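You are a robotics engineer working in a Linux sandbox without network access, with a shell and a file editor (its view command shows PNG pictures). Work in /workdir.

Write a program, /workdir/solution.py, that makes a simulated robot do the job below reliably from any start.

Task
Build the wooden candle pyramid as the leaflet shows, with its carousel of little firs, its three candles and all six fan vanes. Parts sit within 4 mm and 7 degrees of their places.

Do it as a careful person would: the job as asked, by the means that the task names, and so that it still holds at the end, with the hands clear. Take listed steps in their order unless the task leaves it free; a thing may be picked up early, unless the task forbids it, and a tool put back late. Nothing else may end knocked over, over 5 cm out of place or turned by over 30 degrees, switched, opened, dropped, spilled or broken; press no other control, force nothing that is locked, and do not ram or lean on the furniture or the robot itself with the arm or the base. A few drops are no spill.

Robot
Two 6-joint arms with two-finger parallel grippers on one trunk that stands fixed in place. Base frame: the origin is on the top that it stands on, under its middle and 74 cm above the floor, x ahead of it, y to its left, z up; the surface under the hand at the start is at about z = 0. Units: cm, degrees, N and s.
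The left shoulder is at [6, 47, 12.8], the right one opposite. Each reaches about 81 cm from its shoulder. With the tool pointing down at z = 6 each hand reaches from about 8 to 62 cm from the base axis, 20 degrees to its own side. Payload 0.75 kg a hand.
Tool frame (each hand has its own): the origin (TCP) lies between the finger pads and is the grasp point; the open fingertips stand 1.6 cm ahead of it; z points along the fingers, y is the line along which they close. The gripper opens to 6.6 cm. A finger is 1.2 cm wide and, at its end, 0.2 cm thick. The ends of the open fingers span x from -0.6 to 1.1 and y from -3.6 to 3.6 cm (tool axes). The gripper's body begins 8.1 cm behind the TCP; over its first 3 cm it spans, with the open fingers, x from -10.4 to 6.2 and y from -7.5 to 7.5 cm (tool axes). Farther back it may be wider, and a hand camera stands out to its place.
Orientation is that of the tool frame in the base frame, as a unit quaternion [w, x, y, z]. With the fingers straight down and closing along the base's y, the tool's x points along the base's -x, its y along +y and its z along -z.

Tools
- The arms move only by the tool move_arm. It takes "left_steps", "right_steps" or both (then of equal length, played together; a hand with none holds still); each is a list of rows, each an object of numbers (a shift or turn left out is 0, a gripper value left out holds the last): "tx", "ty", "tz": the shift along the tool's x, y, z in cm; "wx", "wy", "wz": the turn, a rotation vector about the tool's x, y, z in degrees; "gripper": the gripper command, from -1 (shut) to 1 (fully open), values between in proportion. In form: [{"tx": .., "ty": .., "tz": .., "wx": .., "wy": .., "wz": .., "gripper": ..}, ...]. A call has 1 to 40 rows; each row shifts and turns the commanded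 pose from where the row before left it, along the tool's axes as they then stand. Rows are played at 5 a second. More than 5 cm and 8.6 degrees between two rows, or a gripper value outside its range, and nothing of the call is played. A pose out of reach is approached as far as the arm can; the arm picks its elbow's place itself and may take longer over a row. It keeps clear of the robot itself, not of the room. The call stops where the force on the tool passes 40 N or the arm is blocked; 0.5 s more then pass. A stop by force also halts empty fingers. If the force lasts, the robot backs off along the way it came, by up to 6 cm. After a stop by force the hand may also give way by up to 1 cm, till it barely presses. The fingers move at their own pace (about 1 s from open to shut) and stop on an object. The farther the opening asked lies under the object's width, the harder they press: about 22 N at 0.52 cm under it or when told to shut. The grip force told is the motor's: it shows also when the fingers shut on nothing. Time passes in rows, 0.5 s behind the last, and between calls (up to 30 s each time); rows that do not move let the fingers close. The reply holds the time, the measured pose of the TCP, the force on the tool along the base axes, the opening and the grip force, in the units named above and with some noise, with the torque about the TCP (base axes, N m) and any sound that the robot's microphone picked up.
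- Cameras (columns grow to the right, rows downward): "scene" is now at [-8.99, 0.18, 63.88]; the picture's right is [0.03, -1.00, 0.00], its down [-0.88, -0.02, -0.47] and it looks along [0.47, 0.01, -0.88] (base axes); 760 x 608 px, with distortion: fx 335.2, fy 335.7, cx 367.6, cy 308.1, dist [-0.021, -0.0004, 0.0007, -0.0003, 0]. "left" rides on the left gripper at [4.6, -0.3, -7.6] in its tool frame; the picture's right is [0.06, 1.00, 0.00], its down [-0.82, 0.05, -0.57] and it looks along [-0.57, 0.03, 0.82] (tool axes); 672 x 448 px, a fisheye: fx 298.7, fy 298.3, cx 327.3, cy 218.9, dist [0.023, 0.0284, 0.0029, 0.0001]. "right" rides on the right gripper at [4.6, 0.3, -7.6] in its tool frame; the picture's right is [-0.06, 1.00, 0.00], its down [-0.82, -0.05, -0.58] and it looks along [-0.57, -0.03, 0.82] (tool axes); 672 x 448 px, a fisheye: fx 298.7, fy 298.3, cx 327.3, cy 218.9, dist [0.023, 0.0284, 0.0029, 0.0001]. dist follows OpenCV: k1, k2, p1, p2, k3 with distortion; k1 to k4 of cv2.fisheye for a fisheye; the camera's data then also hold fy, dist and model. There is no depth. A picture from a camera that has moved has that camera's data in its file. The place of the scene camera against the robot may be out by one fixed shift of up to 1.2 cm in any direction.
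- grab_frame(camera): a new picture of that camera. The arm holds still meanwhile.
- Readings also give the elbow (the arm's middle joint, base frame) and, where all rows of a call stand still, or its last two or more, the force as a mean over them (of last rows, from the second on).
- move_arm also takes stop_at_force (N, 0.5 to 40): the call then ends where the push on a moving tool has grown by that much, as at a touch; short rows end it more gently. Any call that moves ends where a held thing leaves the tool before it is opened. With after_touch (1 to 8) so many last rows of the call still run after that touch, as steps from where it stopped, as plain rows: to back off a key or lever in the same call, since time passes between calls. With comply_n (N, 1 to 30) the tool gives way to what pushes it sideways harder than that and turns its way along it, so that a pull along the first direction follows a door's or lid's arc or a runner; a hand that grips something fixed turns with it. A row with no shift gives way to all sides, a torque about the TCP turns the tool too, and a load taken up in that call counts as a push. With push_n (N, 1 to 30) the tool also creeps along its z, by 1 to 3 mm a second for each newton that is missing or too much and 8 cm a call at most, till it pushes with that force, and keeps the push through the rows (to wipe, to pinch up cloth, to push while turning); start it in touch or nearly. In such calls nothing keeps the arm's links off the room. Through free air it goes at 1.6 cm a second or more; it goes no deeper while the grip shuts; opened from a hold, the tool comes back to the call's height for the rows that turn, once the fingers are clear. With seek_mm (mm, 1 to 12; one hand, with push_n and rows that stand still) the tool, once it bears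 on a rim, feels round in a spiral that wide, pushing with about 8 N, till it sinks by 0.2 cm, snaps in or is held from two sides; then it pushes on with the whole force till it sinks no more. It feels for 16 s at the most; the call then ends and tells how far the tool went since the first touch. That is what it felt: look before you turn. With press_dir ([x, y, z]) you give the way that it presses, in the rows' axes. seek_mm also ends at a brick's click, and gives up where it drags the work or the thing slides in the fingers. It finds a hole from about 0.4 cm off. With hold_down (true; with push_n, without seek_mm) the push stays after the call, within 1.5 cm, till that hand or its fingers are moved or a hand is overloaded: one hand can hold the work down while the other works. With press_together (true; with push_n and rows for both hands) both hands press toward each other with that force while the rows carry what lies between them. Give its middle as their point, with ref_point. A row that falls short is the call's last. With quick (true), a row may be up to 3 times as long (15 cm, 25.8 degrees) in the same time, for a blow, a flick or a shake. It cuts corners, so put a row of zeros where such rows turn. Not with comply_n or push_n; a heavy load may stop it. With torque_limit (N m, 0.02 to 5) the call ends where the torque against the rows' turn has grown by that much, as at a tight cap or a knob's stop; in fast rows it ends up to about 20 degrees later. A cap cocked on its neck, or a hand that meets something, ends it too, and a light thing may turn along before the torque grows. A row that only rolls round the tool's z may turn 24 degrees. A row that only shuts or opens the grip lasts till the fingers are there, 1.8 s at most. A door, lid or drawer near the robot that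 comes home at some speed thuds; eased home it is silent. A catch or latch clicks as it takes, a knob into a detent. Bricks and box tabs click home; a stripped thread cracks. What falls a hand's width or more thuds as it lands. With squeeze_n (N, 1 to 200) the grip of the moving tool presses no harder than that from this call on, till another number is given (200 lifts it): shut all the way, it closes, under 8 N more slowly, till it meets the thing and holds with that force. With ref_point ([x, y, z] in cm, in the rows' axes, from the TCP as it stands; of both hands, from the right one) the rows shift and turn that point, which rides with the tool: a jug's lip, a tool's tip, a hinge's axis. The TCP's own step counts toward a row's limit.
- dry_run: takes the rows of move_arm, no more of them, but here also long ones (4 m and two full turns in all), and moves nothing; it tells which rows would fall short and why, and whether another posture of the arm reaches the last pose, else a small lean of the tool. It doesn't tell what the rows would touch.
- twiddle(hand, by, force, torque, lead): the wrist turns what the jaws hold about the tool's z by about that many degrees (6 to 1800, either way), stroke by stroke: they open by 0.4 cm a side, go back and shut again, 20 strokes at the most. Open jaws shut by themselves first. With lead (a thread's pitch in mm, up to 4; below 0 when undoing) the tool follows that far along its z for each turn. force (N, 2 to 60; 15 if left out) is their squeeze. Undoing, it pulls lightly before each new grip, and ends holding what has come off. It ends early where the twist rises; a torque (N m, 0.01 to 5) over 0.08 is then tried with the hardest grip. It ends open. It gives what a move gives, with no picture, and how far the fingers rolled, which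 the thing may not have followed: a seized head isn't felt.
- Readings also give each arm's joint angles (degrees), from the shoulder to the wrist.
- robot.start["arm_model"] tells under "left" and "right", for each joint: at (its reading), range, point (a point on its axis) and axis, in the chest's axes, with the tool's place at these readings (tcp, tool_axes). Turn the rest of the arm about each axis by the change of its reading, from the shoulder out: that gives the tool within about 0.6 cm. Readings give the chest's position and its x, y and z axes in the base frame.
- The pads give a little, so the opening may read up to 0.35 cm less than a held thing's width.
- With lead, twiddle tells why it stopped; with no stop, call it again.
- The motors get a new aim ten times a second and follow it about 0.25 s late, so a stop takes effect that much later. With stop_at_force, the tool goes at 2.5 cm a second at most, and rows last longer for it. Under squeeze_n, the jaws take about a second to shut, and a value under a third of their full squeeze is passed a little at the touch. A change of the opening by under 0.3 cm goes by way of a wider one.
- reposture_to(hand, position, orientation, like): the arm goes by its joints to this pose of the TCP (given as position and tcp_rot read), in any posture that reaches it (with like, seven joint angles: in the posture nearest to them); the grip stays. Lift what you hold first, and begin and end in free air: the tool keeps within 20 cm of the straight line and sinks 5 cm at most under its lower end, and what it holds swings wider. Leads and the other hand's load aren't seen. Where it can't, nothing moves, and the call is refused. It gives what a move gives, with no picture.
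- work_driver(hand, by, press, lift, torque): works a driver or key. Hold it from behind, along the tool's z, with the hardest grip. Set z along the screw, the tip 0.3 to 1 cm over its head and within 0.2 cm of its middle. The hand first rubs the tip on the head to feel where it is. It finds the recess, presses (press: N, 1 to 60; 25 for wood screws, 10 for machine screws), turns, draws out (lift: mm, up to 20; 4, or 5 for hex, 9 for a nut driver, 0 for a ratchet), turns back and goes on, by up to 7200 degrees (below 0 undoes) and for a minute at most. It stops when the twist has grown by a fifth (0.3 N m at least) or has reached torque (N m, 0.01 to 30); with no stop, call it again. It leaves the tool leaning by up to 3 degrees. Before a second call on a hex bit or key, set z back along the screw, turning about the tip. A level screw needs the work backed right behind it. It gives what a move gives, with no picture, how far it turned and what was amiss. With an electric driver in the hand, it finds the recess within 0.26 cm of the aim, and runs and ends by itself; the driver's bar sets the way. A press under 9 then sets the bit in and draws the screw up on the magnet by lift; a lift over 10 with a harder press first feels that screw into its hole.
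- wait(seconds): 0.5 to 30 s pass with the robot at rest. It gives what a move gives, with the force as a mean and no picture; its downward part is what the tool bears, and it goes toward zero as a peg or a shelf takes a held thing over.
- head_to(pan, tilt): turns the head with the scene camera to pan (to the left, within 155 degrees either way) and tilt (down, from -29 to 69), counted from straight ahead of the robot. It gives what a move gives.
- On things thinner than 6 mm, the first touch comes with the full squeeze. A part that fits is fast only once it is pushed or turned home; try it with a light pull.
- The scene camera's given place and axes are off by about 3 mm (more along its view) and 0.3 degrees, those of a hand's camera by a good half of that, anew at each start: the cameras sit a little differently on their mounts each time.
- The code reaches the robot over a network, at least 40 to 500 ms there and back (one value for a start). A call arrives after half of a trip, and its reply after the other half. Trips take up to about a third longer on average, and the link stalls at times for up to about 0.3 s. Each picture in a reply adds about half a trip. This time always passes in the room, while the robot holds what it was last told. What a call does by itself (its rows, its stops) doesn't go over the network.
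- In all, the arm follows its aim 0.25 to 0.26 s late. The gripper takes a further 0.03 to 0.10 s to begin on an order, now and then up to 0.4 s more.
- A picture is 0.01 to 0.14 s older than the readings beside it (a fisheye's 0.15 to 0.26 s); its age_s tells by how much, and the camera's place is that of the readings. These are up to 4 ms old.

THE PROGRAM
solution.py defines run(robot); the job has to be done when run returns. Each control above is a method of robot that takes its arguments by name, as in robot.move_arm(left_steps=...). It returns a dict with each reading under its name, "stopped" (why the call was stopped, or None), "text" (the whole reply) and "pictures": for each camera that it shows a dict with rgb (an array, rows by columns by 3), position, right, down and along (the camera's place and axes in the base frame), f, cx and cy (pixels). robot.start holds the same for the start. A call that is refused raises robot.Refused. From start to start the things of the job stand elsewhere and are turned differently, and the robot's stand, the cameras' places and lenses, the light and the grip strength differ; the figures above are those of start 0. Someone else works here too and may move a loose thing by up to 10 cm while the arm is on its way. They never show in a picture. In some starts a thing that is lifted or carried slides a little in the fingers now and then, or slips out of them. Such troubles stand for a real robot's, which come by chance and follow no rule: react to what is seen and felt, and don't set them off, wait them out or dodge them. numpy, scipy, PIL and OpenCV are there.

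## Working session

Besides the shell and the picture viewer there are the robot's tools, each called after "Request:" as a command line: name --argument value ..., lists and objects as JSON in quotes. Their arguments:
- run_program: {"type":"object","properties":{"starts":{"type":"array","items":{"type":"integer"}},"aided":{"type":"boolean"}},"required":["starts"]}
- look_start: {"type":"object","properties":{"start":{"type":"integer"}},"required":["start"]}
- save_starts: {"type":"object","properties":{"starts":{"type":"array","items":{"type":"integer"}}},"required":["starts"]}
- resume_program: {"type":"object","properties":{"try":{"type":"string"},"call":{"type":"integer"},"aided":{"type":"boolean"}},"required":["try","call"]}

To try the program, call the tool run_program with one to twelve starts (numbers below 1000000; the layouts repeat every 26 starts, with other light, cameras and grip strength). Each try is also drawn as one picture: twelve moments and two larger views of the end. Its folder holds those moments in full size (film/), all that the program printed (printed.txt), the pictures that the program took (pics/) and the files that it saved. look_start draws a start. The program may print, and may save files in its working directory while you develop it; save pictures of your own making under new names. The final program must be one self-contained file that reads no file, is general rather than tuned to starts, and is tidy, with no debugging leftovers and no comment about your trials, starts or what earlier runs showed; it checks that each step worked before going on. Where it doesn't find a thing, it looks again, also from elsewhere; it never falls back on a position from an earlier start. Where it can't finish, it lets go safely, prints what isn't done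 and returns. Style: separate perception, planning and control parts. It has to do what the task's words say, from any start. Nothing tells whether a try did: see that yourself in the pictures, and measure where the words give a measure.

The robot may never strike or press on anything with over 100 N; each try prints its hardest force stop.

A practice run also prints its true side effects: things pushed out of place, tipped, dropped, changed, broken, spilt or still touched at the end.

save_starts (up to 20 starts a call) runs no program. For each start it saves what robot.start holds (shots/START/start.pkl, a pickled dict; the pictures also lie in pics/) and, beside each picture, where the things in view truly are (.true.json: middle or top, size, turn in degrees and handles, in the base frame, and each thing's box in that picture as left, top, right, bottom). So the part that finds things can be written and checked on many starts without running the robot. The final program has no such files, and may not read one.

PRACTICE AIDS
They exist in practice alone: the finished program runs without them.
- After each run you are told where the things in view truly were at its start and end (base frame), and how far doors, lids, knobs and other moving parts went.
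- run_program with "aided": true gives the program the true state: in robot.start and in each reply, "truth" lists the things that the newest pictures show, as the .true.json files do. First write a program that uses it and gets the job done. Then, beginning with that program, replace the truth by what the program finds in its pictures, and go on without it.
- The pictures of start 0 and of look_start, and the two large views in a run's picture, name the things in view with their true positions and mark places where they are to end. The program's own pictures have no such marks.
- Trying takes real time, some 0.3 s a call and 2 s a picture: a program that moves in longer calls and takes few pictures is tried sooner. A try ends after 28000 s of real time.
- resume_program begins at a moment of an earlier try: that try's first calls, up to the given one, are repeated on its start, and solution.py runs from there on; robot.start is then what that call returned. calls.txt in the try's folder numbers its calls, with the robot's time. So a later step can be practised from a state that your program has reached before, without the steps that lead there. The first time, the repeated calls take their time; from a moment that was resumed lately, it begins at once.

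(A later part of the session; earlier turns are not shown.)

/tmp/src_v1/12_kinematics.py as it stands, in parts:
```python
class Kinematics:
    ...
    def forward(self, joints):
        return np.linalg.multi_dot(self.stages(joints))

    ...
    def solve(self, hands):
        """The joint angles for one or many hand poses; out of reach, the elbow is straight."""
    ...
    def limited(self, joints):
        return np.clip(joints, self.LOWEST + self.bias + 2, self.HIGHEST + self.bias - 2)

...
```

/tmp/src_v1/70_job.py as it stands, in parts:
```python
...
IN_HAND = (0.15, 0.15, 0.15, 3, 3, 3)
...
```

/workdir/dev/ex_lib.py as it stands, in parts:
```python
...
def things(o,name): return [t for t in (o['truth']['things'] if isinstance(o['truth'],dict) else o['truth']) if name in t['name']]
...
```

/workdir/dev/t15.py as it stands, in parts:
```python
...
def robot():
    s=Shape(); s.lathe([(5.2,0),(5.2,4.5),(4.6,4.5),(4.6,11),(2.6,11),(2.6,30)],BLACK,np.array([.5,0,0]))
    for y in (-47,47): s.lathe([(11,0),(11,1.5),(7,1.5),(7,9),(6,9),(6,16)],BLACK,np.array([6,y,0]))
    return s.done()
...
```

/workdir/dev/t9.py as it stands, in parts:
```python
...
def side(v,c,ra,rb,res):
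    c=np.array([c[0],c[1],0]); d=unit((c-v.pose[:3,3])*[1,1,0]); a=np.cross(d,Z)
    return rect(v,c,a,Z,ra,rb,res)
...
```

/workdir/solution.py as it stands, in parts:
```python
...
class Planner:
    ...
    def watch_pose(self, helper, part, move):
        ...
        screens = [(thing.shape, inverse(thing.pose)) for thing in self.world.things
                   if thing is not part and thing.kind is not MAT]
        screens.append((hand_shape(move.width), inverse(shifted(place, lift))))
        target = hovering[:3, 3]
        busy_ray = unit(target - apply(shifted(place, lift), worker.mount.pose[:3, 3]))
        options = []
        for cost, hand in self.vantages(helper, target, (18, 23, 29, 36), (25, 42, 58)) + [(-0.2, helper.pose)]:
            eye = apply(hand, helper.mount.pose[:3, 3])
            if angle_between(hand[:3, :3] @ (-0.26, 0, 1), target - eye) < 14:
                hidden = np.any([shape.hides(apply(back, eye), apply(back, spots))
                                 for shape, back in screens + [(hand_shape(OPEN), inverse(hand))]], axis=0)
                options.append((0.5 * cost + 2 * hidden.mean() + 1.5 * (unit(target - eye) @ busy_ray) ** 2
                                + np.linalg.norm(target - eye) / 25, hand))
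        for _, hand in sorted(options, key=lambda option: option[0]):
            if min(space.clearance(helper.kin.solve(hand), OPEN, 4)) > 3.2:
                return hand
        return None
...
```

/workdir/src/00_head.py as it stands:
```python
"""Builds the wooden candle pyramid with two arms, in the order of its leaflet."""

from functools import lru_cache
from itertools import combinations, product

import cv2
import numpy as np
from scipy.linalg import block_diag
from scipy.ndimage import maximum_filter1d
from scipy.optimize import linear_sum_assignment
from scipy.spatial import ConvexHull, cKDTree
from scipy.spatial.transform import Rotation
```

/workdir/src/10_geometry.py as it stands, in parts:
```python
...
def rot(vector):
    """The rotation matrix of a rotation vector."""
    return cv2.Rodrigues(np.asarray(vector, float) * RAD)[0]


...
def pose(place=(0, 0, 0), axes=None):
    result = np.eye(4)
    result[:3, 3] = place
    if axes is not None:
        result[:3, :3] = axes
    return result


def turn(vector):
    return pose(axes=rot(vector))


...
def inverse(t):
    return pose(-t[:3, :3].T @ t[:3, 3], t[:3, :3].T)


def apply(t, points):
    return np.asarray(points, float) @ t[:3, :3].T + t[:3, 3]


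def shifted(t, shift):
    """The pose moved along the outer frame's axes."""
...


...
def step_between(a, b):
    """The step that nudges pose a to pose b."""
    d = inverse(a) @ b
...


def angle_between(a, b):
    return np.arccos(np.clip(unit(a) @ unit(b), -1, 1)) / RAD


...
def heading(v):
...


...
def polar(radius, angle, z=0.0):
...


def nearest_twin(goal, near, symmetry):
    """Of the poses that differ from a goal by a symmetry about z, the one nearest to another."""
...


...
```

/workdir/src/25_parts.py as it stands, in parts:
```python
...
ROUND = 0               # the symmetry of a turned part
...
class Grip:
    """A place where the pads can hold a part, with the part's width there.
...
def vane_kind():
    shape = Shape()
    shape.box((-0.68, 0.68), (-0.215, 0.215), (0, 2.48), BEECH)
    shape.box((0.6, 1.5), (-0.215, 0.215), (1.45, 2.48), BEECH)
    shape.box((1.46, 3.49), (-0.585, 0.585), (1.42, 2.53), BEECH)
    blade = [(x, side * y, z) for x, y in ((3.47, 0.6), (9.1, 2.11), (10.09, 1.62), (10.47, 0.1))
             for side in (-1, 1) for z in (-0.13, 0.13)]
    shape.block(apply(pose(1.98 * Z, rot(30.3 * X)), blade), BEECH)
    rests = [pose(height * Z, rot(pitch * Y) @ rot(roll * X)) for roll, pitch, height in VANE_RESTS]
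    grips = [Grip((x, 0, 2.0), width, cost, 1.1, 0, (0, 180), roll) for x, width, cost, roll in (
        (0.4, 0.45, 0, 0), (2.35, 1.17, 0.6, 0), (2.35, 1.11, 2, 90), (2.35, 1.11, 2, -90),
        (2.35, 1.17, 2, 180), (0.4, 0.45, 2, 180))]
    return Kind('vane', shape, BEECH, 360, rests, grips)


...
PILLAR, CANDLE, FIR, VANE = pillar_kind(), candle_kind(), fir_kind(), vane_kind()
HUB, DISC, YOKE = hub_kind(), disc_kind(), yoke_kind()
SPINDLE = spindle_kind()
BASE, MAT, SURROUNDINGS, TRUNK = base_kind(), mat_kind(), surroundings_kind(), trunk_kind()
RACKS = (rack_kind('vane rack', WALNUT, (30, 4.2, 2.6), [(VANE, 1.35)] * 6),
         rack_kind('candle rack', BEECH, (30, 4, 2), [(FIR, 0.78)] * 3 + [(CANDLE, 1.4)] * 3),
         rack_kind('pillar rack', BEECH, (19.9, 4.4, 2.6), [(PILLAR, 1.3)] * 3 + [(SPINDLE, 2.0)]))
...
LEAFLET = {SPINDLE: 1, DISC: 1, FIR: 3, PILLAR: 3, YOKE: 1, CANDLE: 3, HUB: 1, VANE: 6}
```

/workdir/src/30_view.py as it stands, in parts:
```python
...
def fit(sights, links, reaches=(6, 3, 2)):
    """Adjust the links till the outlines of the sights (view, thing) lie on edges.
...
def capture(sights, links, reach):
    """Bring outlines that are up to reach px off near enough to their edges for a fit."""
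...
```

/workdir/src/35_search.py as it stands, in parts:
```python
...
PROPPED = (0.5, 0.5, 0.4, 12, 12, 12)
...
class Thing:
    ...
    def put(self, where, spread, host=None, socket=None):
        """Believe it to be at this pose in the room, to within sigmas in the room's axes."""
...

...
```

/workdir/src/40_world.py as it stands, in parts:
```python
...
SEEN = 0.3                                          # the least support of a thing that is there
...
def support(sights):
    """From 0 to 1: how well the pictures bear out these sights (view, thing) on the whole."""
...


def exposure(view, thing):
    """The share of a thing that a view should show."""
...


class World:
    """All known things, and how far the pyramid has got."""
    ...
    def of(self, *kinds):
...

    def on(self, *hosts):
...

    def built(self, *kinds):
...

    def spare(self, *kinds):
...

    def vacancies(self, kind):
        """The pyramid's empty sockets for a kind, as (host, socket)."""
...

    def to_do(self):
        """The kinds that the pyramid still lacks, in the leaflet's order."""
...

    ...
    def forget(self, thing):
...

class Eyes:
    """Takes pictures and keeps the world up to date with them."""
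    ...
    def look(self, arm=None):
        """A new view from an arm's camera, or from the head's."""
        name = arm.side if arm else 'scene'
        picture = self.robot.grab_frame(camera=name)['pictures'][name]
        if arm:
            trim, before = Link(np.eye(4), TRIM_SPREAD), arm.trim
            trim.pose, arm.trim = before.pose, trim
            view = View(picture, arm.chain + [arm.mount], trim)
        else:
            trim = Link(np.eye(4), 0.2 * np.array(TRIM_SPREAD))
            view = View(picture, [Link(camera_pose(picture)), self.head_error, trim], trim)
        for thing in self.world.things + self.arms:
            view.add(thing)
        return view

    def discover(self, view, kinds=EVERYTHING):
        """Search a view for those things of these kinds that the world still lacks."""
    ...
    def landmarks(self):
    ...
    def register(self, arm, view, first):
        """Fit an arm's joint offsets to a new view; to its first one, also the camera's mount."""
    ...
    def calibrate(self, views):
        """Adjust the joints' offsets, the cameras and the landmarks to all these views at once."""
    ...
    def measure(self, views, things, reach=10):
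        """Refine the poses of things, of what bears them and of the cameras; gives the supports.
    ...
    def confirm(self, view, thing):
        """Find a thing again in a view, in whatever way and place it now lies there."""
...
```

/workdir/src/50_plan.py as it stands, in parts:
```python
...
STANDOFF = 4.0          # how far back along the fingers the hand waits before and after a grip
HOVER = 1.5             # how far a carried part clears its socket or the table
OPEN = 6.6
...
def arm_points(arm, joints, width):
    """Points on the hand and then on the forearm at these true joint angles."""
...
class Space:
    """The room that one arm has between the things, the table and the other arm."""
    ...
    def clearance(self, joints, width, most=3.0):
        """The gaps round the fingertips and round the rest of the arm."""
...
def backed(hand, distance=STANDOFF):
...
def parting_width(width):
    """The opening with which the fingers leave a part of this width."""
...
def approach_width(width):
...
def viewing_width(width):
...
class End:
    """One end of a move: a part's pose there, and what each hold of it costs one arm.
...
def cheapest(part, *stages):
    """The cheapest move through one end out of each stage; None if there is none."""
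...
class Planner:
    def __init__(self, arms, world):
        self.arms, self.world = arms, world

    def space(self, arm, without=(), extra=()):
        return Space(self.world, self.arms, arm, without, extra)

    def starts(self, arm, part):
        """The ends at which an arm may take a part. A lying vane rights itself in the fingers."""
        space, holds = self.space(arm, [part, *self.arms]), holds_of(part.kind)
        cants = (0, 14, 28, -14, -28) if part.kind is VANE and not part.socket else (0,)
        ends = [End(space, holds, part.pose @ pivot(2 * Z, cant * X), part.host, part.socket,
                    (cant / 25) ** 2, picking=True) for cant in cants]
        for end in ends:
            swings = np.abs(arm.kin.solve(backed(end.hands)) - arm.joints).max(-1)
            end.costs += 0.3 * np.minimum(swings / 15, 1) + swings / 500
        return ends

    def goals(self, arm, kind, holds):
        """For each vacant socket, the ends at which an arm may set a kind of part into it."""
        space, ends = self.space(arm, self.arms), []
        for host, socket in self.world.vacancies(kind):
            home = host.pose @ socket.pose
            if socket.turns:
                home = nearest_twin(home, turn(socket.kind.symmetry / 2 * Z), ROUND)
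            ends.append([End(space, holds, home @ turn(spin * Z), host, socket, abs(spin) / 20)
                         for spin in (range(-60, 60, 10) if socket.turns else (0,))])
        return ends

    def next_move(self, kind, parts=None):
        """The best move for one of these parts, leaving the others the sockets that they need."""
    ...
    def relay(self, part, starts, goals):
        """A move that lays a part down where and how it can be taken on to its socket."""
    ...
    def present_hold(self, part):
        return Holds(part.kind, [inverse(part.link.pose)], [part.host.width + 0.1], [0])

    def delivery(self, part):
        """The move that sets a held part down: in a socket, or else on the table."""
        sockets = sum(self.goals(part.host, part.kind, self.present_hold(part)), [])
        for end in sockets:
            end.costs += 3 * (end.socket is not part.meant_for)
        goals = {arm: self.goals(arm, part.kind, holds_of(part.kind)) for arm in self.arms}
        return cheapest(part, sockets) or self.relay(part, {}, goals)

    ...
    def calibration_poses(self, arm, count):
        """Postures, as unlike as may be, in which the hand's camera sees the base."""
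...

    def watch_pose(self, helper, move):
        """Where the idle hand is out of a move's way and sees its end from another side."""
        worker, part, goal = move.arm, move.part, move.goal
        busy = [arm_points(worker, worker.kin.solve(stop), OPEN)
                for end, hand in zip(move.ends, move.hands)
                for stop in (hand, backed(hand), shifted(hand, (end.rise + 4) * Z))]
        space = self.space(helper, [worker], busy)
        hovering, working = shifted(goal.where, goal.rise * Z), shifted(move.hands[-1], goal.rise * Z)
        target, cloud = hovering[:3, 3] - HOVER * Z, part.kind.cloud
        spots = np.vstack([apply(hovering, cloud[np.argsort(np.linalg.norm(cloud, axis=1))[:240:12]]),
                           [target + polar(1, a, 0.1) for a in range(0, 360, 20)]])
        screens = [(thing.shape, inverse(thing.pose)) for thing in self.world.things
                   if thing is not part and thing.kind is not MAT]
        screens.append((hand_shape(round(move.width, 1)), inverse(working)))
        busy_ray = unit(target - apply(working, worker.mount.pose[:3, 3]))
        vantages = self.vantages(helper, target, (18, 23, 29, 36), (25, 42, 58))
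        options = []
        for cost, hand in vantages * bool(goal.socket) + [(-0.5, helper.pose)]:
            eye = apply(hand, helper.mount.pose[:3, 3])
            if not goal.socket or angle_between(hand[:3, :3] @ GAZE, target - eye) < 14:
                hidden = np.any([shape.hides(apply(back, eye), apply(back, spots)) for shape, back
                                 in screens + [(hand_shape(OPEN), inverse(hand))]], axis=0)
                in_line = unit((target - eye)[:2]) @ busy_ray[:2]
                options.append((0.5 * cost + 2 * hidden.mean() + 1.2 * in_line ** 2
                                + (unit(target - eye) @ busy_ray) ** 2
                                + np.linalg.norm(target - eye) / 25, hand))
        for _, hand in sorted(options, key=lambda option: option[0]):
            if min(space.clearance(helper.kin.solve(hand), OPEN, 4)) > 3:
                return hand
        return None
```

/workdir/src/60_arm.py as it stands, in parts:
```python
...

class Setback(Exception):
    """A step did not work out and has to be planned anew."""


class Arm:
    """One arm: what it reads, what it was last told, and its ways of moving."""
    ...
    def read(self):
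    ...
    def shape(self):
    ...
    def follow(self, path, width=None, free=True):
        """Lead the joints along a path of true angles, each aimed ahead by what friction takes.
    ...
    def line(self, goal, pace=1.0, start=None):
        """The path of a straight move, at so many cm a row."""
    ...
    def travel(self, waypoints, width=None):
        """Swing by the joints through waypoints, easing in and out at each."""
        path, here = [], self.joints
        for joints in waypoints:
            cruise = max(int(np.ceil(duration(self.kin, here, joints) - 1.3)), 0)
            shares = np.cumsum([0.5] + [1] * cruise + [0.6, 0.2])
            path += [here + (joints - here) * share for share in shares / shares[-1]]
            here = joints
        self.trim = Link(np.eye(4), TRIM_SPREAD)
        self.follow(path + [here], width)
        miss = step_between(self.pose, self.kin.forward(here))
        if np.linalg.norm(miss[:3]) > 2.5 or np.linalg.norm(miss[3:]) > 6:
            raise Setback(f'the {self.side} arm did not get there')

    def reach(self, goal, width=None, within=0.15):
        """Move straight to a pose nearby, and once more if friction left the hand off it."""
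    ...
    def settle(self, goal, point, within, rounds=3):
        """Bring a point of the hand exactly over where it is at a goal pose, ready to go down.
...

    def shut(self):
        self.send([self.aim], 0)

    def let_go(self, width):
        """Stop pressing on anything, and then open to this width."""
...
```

View /workdir/start0/pics/000_scene.png

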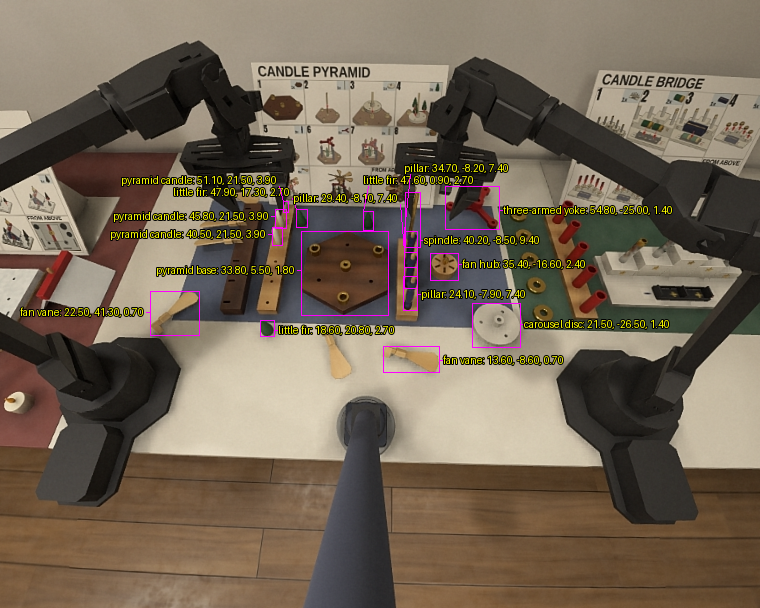

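```bash
cd /workdir; cat > src/70_steps.py <<'E'
# ======================================================================================
# Control 2: the steps that move one part
# ======================================================================================

PARKS = {'left': (25, 43, 28), 'right': (25, -36, 28)}
GAP = 0.45              # how far before its socket a part is lined up
PRESS = 0.9             # how far beyond a touch the soft arm is aimed to press lightly
ENTERED = 0.4           # how far a part has to be in for its socket to guide it
PEG = 1.3               # the length of a pillar's peg


def sideways(step):
    return np.hypot(step[0], step[1])


class Hands:
    """Moves parts with one hand while the other one's camera watches."""

    def __init__(self, arms, world, eyes, planner):
        self.arms, self.world, self.eyes, self.planner = arms, world, eyes, planner

    def other(self, arm):
        return self.arms[arm is self.arms[0]]

    def can_go(self, arm, hand, width=None):
        """Travel to a hand pose, if there is a free way."""
        loads = [apply(part.link.pose, part.kind.cloud) for part in self.world.on(arm)]
        route = self.planner.space(arm).route(arm.kin.solve(hand), max(arm.width, width or 0), *loads)
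        if route and not (near(hand, arm.pose, 0.3, 1) and abs((width or arm.width) - arm.width) < 0.5):
            arm.travel(route, width)
        return bool(route)

    def go(self, arm, hand, width=None):
        """Travel to a hand pose, with the other arm parked first if it bars the way."""
        other = self.other(arm)
        if not (self.can_go(arm, hand, width) or
                self.can_go(other, self.parking(other)) and self.can_go(arm, hand, width)):
            self.planner.failed.append(hand)
            raise Setback(f'the {arm.side} arm has no free way')

    def parking(self, arm):
        place = np.array(PARKS[arm.side], float)
        return pose(place, rot(heading(place - arm.kin.shoulder) * Z) @ rot(180 * Y))

    def park(self, *arms):
        for arm in arms:
            self.go(arm, self.parking(arm))

    def make_way(self, move):
        """Park the idle arm if it stands in the way of a move."""
        helper = self.other(move.arm)
        if min(self.planner.space_beside(helper, move).clearance(helper.joints, helper.width)) < 2.5:
            self.park(helper)

    def watch(self, move):
        """Let the idle hand watch a move's end if it can; gives the arms that will see it."""
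        helper = self.other(move.arm)
        if any(self.can_go(helper, hand, OPEN)
               for hand in islice(self.planner.watch_poses(helper, move), 4)):
            return [move.arm, helper]
        self.make_way(move)
        return [move.arm]

    def approach(self, move):
        """Stand off from a part, planning the move anew each time that it is seen from near."""
        part = move.part
        for _ in range(4):
            arm = move.arm
            self.make_way(move)
            self.go(arm, backed(move.hands[0]), viewing_width(move.width))
            if not self.eyes.confirm(self.eyes.look(arm), part):
                self.world.forget(part)
                raise Setback(f'the {part.kind.name} is not where it was')
            move = self.planner.next_move(part.kind, [part])
            if not move:
                break
            if move.arm is arm and near(backed(move.hands[0]), arm.pose, 1.5, 13):
                return move
        raise Setback(f'the {part.kind.name} cannot be taken as it lies')

    def pick(self, move):
        move = self.approach(move)
        arm, part, hand = move.arm, move.part, move.hands[0]
        arm.reach(backed(hand, STANDOFF - 1), approach_width(move.width), 0.3)
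        arm.reach(hand)
        arm.shut()
        if abs(arm.width + PAD_GIVE - move.width) > 0.2 + 0.08 * move.width:
            self.planner.failed.append(hand)
            self.leave(arm, approach_width(max(move.width, arm.width)))
            raise Setback(f'the fingers missed the {part.kind.name}')
        part.put(arm.pose @ inverse(hand) @ move.start.where, IN_HAND, arm)
        part.meant_for = move.goal.socket
        arm.follow(arm.line(shifted(arm.pose, move.start.rise * Z), 0.6))
        self.check_hold(part, [arm])

    def check_hold(self, part, watchers, marks=()):
        """See how a part sits in the fingers, and where it is against some other things."""
        views = [self.eyes.look(arm) for arm in watchers]
        supports = self.eyes.measure(views, [part, *marks])
        if part.host.width < EMPTY:
            raise Setback(f'the {part.kind.name} has left the fingers')
        for thing, seen in zip([part, *marks[:1]], supports):
            if seen < 0.6 * SEEN:
                raise Setback(f'the {thing.kind.name} is not seen where it should be')

    def leave(self, arm, width):
        arm.let_go(width)
        arm.follow(arm.line(backed(arm.pose)))

    def deliver(self, part, shelve=False):
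        """Set a held part into its socket, or else lay it down to be taken in a better way."""
        move = self.planner.delivery(part, shelve)
        if not move:
            raise Setback(f'the {part.kind.name} cannot be set down as it is held')
        self.make_way(move)
        self.go(move.arm, shifted(move.hands[0], move.goal.rise * Z))
        if move.goal.socket:
            self.fit_in(move, self.watch(move))
        else:
            self.lay_down(move)

    def lay_down(self, move):
        arm, part = move.arm, move.part
        self.check_hold(part, [arm])
        arm.follow(arm.line(move.goal.where @ inverse(part.link.pose), 0.5), free=False)
        part.put(part.pose, PROPPED)
        self.leave(arm, viewing_width(move.width))
        if not self.eyes.confirm(self.eyes.look(arm), part):
            self.world.forget(part)

    def fit_in(self, move, watchers):
        arm, part, goal = move.arm, move.part, move.goal
        self.bring_home(move, watchers)
        part.put(self.stations(move)[-1], goal.socket.spread, goal.host, goal.socket)
        self.leave(arm, parting_width(move.width))
        if self.eyes.measure([self.eyes.look(watcher) for watcher in watchers], [part])[0] < SEEN:
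            self.world.forget(part)
            raise Setback(f'the {part.kind.name} did not stay in its place')

    def stations(self, move):
        """The poses in which a part meets what it goes into or onto, and then its pose at home."""
        part, socket = move.part, move.goal.socket
        home = nearest_twin(move.goal.host.pose @ socket.pose, part.pose,
                            ROUND if socket.turns else part.kind.symmetry)
        if part.kind is YOKE:
            tip = apply(self.world.built(SPINDLE)[0].pose, 2 * SPINDLE.shape.middle)
            return [pose(tip, home[:3, :3]), home @ pose(PEG * Z), home]
        return [home @ pose(socket.travel * Z), home]

    def ahead(self, move):
        """The stations that the part has yet to pass, the last one being its home."""
        *gates, home = self.stations(move)
        steps = [step_between(gate, move.part.pose) for gate in gates]
        return [gate for gate, step in zip(gates, steps)
                if step[2] > -ENTERED or sideways(step) > 0.6] + [home]

    def bring_home(self, move, watchers):
        """Look, line up and push by turns, until the part is seen to be home."""
        arm, part = move.arm, move.part
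        marks = [move.goal.host] + (self.world.built(SPINDLE, PILLAR) if part.kind is YOKE else [])
        for _ in range(10):
            self.check_hold(part, watchers, marks)
            station, *further = self.ahead(move)
            miss = step_between(station, part.pose)
            if not further and miss[2] < 0.2:
                return
            if not further or self.line_up(part, station):
                self.push(move)
        self.planner.failed.append(arm.pose)
        raise Setback(f'the {part.kind.name} does not go in')

    def line_up(self, part, gate):
        """Bring a part just before a gate; tells whether it is there without another look."""
        ready = gate @ pose(GAP * Z)
        miss = step_between(ready, part.pose)
        if miss[2] < -0.3:
            part.host.follow(part.host.line(shifted(part.host.pose, (0.4 - miss[2]) * Z)))
        elif sideways(miss) < 0.06 and near(ready, part.pose, 0.3, 1.5):
            return True
        close = near(ready, part.pose, 0.8, 3)
        miss = part.host.settle(ready @ inverse(part.link.pose), part.link.pose[:3, 3],
                                0.07 if close else 0.2)
        return close and sideways(miss) < 0.2

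    def push(self, move):
        """Press a part on through its next station, stirring it round if it does not yield."""
        arm, part = move.arm, move.part
        station, *further = self.ahead(move)
        grasp = inverse(part.link.pose)
        pressed = station @ pose(-(PRESS if further else 0.5 * PRESS) * Z) @ grasp
        through = -ENTERED - 0.05 if further else 0.15
        arm.follow(arm.line(pressed, 0.3 if further else 0.8), free=False)
        if step_between(station, part.pose)[2] > through:
            arm.stir(shifted(pressed, (arm.pose[2, 3] - PRESS - pressed[2, 3]) * Z))
        if len(further) == 1 and step_between(station, part.pose)[2] < through:
            self.push(move)

    def disengage(self, arm):
        """After a setback: see whether the hand still has its part, and draw that clear."""
        for part in self.world.on(arm):
            if arm.width < EMPTY:
                self.world.forget(part)
                continue
            homes = [(host.pose @ socket.pose, socket) for host, socket in self.world.vacancies(part.kind)]
            rise = max([home[2, 3] + socket.travel + HOVER - part.pose[2, 3] for home, socket in homes
                        if sideways(step_between(home, part.pose)) < 2], default=0)
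            arm.follow(arm.line(shifted(arm.pose, max(rise, 1) * Z), 0.8))
E
cat > src/80_job.py <<'E'
# ======================================================================================
# Control 3: the job
# ======================================================================================

HEAD_VIEWS = ((12, 58), (45, 55), (-30, 55))        # pan and tilt
SEARCH_SPOTS = {'left': ((45, 38), (48, 15), (25, 25), (20, 5)),
                'right': ((45, -25), (52, -3), (25, -20), (20, 0))}
PATIENCE = 10           # setbacks in a row after which the job is given up


class Builder:
    def __init__(self, robot):
        self.robot, readings = robot, dict(robot.start)
        self.arms = [Arm(robot, side, readings) for side in PARKS]
        self.world = World()
        self.eyes = Eyes(robot, self.arms, self.world)
        self.planner = Planner(self.arms, self.world)
        self.hands = Hands(self.arms, self.world, self.eyes, self.planner)

    def head_views(self):
        for pan, tilt in HEAD_VIEWS:
            self.robot.head_to(pan=pan, tilt=tilt)
            yield self.eyes.look()

    def hand_views(self):
        for arm in self.arms:
            for spot in SEARCH_SPOTS[arm.side]:
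                vantages = self.planner.vantages(arm, np.r_[spot, 0], (34, 40), (0, 20, 40))
                hands = [hand for _, hand in sorted(vantages, key=lambda vantage: vantage[0])
                         if min(self.planner.space(arm).clearance(arm.kin.solve(hand), OPEN, 5)) > 4]
                if any(self.hands.can_go(arm, hand, OPEN) for hand in hands[:3]):
                    yield self.eyes.look(arm)
            self.hands.park(arm)

    def prepare(self):
        """Take the arms out of the picture, survey the table and calibrate the arms on it."""
        for arm in self.arms:
            raised = shifted(arm.pose, max(PARKS[arm.side][2] - arm.pose[2, 3], 0) * Z)
            arm.travel([arm.kin.limited(arm.kin.solve(hand))
                        for hand in (raised, self.hands.parking(arm))])
        for survey in self.head_views():
            self.eyes.discover(survey)
            if self.world.of(BASE):
                break
        else:
            raise Setback('the base is not found')
        views = [survey]
        for arm in self.arms:
            before = len(views)
            for joints in self.planner.calibration_poses(arm, 5):
                if self.hands.can_go(arm, arm.kin.forward(joints)):
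                    view = self.eyes.look(arm)
                    if self.eyes.register(arm, view, len(views) == before):
                        views.append(view)
                        self.eyes.calibrate(views)
            self.hands.park(arm)
            if len(views) < before + 2:
                raise Setback(f'the {arm.side} hand does not see the base')

    def search(self, kind):
        """Look for a kind of part with the head, and failing that with the hands."""
        self.hands.park(*self.arms)
        for views in (self.head_views(), self.hand_views()):
            for view in views:
                self.eyes.review(view)
                if self.world.spare(kind):
                    return
        raise Setback(f'no {kind.name} is found')

    def advance(self, setbacks):
        """Take the next step of the leaflet, or what leads up to it."""
        kind, held = self.world.to_do()[0], self.world.on(*self.arms)
        if held:
            return self.hands.deliver(held[0], shelve=held[0].kind is not kind or setbacks % 3 == 2)
        if setbacks or not self.world.spare(kind):
            self.search(kind)
        move = self.planner.next_move(kind)
        if not move:
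            raise Setback(f'no {kind.name} can be taken')
        self.hands.pick(move)
        self.hands.deliver(move.part)

    def inspect(self):
        """With the hands clear, see whether every part of the pyramid is still in its place."""
        self.hands.park(*self.arms)
        self.eyes.review(next(self.head_views()))
        return not self.world.to_do()

    def build(self):
        setbacks = most = 0
        while setbacks < PATIENCE:
            try:
                for arm in self.arms * bool(setbacks):
                    self.hands.disengage(arm)
                if not self.world.to_do() and self.inspect():
                    return
                self.advance(setbacks)
            except Setback as setback:
                print('Setback:', setback)
                setbacks += 1
            if len(self.world.built(*LEAFLET)) > most:
                setbacks, most = 0, len(self.world.built(*LEAFLET))

    def stand_down(self):
        """Lay down whatever is held, and take the hands clear."""
        for part in self.world.on(*self.arms):
            self.hands.disengage(part.host)
        for part in self.world.on(*self.arms):
            self.hands.deliver(part, shelve=True)
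        self.hands.park(*self.arms)


def run(robot):
    builder = Builder(robot)
    try:
        builder.prepare()
        builder.build()
        builder.stand_down()
    except Setback as setback:
        print('Stopped:', setback)
    lacking = [f'{LEAFLET[kind] - len(builder.world.built(kind))} x {kind.name}'
               for kind in builder.world.to_do()]
    print('Not fitted: ' + ', '.join(lacking) if lacking else 'The pyramid is built.')
E
mv src/70_job.py dev/old_job.py
python3 - <<'E'
import re
def sub(f,a,b,n=1):
    s=open(f).read(); assert s.count(a)>=1,(f,a); open(f,'w').write(s.replace(a,b) if n==0 else s.replace(a,b,n))
sub('src/00_head.py','combinations, product','combinations, islice, product')
sub('src/10_geometry.py','''def angle_between(a, b):''','''def near(a, b, distance, angle):
    """Whether two poses differ by less than this distance and this angle."""
    step = step_between(a, b)
    return np.linalg.norm(step[:3]) < distance and np.linalg.norm(step[3:]) < angle


def angle_between(a, b):''')
sub('src/25_parts.py','''    grips = [Grip((x, 0, 2.0), width, cost, 1.1, 0, (0, 180), roll) for x, width, cost, roll in (
        (0.4, 0.45, 0, 0), (2.35, 1.17, 0.6, 0), (2.35, 1.11, 2, 90), (2.35, 1.11, 2, -90),
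        (2.35, 1.17, 2, 180), (0.4, 0.45, 2, 180))]''','''    grips = [Grip((x, 0, z), width, cost, 1.1, 0, (0, 180), roll) for x, z, width, cost, roll in (
        (0.4, 2.2, 0.45, 0, 0), (2.35, 2, 1.17, 2, 0), (2.35, 2, 1.11, 3, 90),
        (2.35, 2, 1.11, 3, -90), (2.35, 2, 1.17, 3, 180), (0.4, 2, 0.45, 3, 180))]''')
sub('src/60_arm.py','''

class Setback''','''PAD_GIVE = 0.12         # by how much the opening reads less than a held part's width
EMPTY = 0.15            # the opening under which the fingers hold nothing


class Setback''')
sub('src/60_arm.py','''        miss = step_between(self.pose, self.kin.forward(here))
        if np.linalg.norm(miss[:3]) > 2.5 or np.linalg.norm(miss[3:]) > 6:''','''        if not near(self.pose, self.kin.forward(here), 2.5, 6):''')
sub('src/60_arm.py','''    def shut(self):''','''    def stir(self, centre):
        """Circle round a pose in a widening spiral, and come back to it."""
        self.follow([self.kin.solve(shifted(centre, polar(radius, 60 * i)))
                     for i, radius in enumerate([*np.linspace(0.15, 0.45, 12), 0, 0])], free=False)

    def shut(self):''')
sub('src/40_world.py','''        picture = self.robot.grab_frame(camera=name)['pictures'][name]
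''','''        reply = self.robot.grab_frame(camera=name)
        picture = reply['pictures'][name]
        self.arms[0].readings.update(reply)
''')
open('src/40_world.py','a').write('''
    def review(self, view):
        """Check all that a view shows well against the world, and search it for what is lacking."""
        sights = [(view, thing) for thing in self.landmarks()]
        capture(sights, [view.trim], 8)
        fit(sights, [view.trim])
        for thing in self.world.of(BASE, *RACKS, *LEAFLET):
            if (thing in self.world.things and exposure(view, thing) > 0.7
                    and support([(view, thing)]) < SEEN and not self.confirm(view, thing)):
                self.world.forget(thing)
        for thing in set(view.things) - {*self.world.things, *self.arms}:
            del view.things[thing]
        self.discover(view)
''')
f='src/50_plan.py'
sub(f,'''        self.arms, self.world = arms, world

    def space(self, arm, without=(), extra=()):
        return Space(self.world, self.arms, arm, without, extra)
''','''        self.arms, self.world = arms, world
        self.failed = []        # hand poses that have not worked out

    def space(self, arm, without=(), extra=()):
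        return Space(self.world, self.arms, arm, without, extra)

    def space_beside(self, helper, move):
        """The room that the idle arm has while the other one is at the ends of a move."""
        return self.space(helper, [move.arm], [
            arm_points(move.arm, move.arm.kin.solve(stop), OPEN)
            for end, hand in zip(move.ends, move.hands)
            for stop in (hand, backed(hand), shifted(hand, (end.rise + 2) * Z))])

    def wary(self, ends):
        """The ends, with a cost added for hand poses like those that have failed."""
        for end, failed in product(ends, self.failed):
            apart = np.linalg.norm(end.hands[..., :3, :] - failed[:3], axis=-2)
            end.costs += 2 * (apart[..., 3] < STANDOFF + 2) * np.maximum(1 - 2 * apart[..., :3].max(-1), 0)
        return ends
''')
sub(f,'''swings / 500
        return ends''','''swings / 500
        return self.wary(ends)''')
sub(f,'''            ends.append([End(space, holds, home @ turn(spin * Z), host, socket, abs(spin) / 20)
                         for spin in (range(-60, 60, 10) if socket.turns else (0,))])''','''            ends.append(self.wary([End(space, holds, home @ turn(spin * Z), host, socket, abs(spin) / 20)
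                                   for spin in (range(-60, 60, 10) if socket.turns else (0,))]))''')
sub(f,'''    def delivery(self, part):
        """The move that sets a held part down: in a socket, or else on the table."""''','''    def delivery(self, part, shelve):
        """The move that sets a held part down: in a socket, unless told to shelve it on the table."""''')
sub(f,'''        return cheapest(part, sockets) or self.relay(part, {}, goals)''','''        return not shelve and cheapest(part, sockets) or self.relay(part, {}, goals)''')
sub(f,'[part.host.width + 0.1]','[part.host.width + PAD_GIVE]')
sub(f,'''    def watch_pose(self, helper, move):
        """Where the idle hand is out of a move's way and sees its end from another side."""
        worker, part, goal = move.arm, move.part, move.goal
        busy = [arm_points(worker, worker.kin.solve(stop), OPEN)
                for end, hand in zip(move.ends, move.hands)
                for stop in (hand, backed(hand), shifted(hand, (end.rise + 4) * Z))]
        space = self.space(helper, [worker], busy)
''','''    def watch_poses(self, helper, move):
        """Where the idle hand is out of a move's way and sees its end from another side, best first."""
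        worker, part, goal = move.arm, move.part, move.goal
''')
sub(f,'''        for cost, hand in vantages * bool(goal.socket) + [(-0.5, helper.pose)]:''','''        for cost, hand in vantages + [(-0.5, helper.pose)]:''')
sub(f,'''if not goal.socket or angle_between''','''if angle_between''')
sub(f,'''        for _, hand in sorted(options, key=lambda option: option[0]):
            if min(space.clearance(helper.kin.solve(hand), OPEN, 4)) > 3:
                return hand
        return None''','''        space = self.space_beside(helper, move)
        return (hand for _, hand in sorted(options, key=lambda option: option[0])
                if min(space.clearance(helper.kin.solve(hand), OPEN, 4)) > 3)''')
E
cat dev/load.py; cat dev/util.py | head -60; python3 - <<'E'
import pickle
s=pickle.load(open('/workdir/shots/0/start.pkl','rb')); print(s.keys()); print({k:(v if k!='rgb' else v.shape) for k,v in s['pictures']['left'].items()})
E
ls runs; cat runs/008*/calls.txt | head -12
```

```text
import glob, sys, pickle, json, time
sys.path.insert(0,'/workdir/dev')
for _f in sorted(glob.glob('/workdir/src/*.py')):
    exec(compile(open(_f).read(),_f,'exec'),globals())
from util import montage, camRp, quat2R
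np.set_printoptions(precision=2,suppress=True,linewidth=170)
def campose(p):
    R,t=camRp(p); return pose(t,R)
def overlay(view,things=None,scale=2,crop=None,gamma=.75,flip=True,pad=25):
    im=(255*(view.rgb/255.)**gamma).astype(np.uint8)
    O=[Outline(view,t) for t in (things or view.things) if len(view.things[t][0].rows)]
    x0=y0=0
    if crop:
        px=np.vstack([o.pixels for o in O]+[np.zeros((0,2))]) if crop is True else Outline(view,crop).pixels
        if len(px):
            x0,y0=np.maximum(px.min(0)-pad,0).astype(int); x1,y1=(px.max(0)+pad).astype(int); im=im[y0:y1,x0:x1]
    if scale>20: scale=min(scale/im.shape[1],.75*scale/im.shape[0])
    im=cv2.resize(im,None,fx=scale,fy=scale,interpolation=cv2.INTER_CUBIC)
    for o in O:
        for p,c in zip(o.pixels,o.crease):
            u=((p-(x0,y0)+.5)*scale-.5)*16
            cv2.circle(im,(int(u[0]),int(u[1])),int(16*min(1.3,.35*scale)),(0,255,255) if c else (255,0,255),-1,cv2.LINE_AA,4)
    return im[::-1,::-1] if flip and view.fisheye else im
import numpy as np, cv2, pickle, json, glob
from scipy.spatial.transform import Rotation as Rot
from scipy.optimize import least_squares
np.set_printoptions(precision=2,suppress=True,linewidth=170)
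def quat2R(q): return Rot.from_quat([q[1],q[2],q[3],q[0]]).as_matrix()
def rv(R): return np.degrees(Rot.from_matrix(R).as_rotvec())
def vr(v): return Rot.from_rotvec(np.radians(v)).as_matrix()
def camRp(p):
    R=np.stack([p['right'],p['down'],p['along']],1); u,_,v=np.linalg.svd(R); return u@v,np.array(p['position'],float)
def projc(p,X):
    X=np.atleast_2d(X); d=p['dist']
    if p['model']=='fisheye':
        r=np.hypot(X[:,0],X[:,1]); th=np.arctan2(r,X[:,2]); t2=th*th
        s=th*(1+t2*(d[0]+t2*(d[1]+t2*(d[2]+t2*d[3]))))/np.maximum(r,1e-9)
        x,y=X[:,0]*s,X[:,1]*s
    else:
        a,b=X[:,0]/X[:,2],X[:,1]/X[:,2]; r2=a*a+b*b; k=1+r2*(d[0]+r2*(d[1]+r2*d[4]))
        x=a*k+2*d[2]*a*b+d[3]*(r2+2*a*a); y=b*k+d[2]*(r2+2*b*b)+2*d[3]*a*b
    return np.stack([p['f']*x+p['cx'],p['fy']*y+p['cy']],1)
def proj(p,X,R=None,t=None):
    if R is None: R,t=camRp(p)
    return projc(p,(np.atleast_2d(X)-t)@R)
C8=np.array([[i,j,k] for i in(-.5,.5) for j in(-.5,.5) for k in(-.5,.5)])
def boxfit(p,things):
    R0,t0=camRp(p); H,W=p['rgb'].shape[:2]
    th=[t for t in things if t['tilt']<=1 and 'box' in t]
    P=[np.array(t['centre'])+(C8*t['size'])@vr([0,0,t['yaw']]).T for t in th]
    def res(x):
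        R=vr(x[:3])@R0; out=[]
        for t,X in zip(th,P):
            u=proj(p,X,R,t0+x[3:]); b=np.r_[u.min(0),u.max(0)]; B=np.array(t['box'],float)
            ok=np.r_[B[:2]>0,B[2]<W-1,B[3]<H-1]
            out+=list((b-B)[ok])
        return np.array(out)
    s=least_squares(res,np.zeros(6),loss='soft_l1',f_scale=.5)
    return s.x,s.fun,res(np.zeros(6))
def montage(items,cols,path,scale=1.0):
    ims=[]
    for name,im in items:
        im=np.ascontiguousarray(im)
        if scale!=1: im=cv2.resize(im,None,fx=scale,fy=scale,interpolation=cv2.INTER_CUBIC if scale>1 else cv2.INTER_AREA)
        else: im=im.copy()
        cv2.putText(im,str(name),(4,16),0,.5,(255,255,0),1); ims.append(im)
    h=max(i.shape[0] for i in ims); w=max(i.shape[1] for i in ims); rows=-(-len(ims)//cols)
    M=np.zeros((h*rows,w*cols,3),np.uint8)
    for k,i in enumerate(ims): M[(k//cols)*h:(k//cols)*h+i.shape[0],(k%cols)*w:(k%cols)*w+i.shape[1]]=i
    cv2.imwrite(path,M[...,::-1])
def pic(o): return list(o['pictures'].values())[0]
dict_keys(['stopped', 'text', 't', 'left_position', 'left_tcp_rot', 'left_wrist_force', 'left_torque', 'left_gripper_width', 'left_grasp_force', 'left_joint angles', 'left_elbow', 'right_position', 'right_tcp_rot', 'right_wrist_force', 'right_torque', 'right_gripper_width', 'right_grasp_force', 'right_joint angles', 'right_elbow', 'chest position', 'chest axes', 'head pan, tilt', 'pictures', 'arm_model'])
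{'position': array([25.56, 17.86, 31.72]), 'right': array([-0.054 ,  0.9984,  0.0147]), 'down': array([0.8241, 0.0362, 0.5652]), 'along': array([ 0.5638,  0.0426, -0.8248]), 'f': 298.7, 'cx': 327.3, 'cy': 218.9, 'fy': 298.3, 'dist': array([0.023 , 0.0284, 0.0029, 0.0001]), 'model': 'fisheye', 'age_s': 0.157, 'rgb': (448, 672, 3)}
002_start1
004_start0
005_start24
006_start0
006_start2
006_start4
007_start23
007_start24
008_start3
008_start4
008_start7
1 3.0 s move_arm
2 7.1 s move_arm
3 8.3 s head_to
4 8.4 s grab_frame
5 21.8 s move_arm
6 21.9 s grab_frame
7 27.0 s move_arm
8 27.1 s grab_frame
9 30.9 s move_arm
10 31.0 s grab_frame
11 35.5 s move_arm
12 35.6 s grab_frame
```

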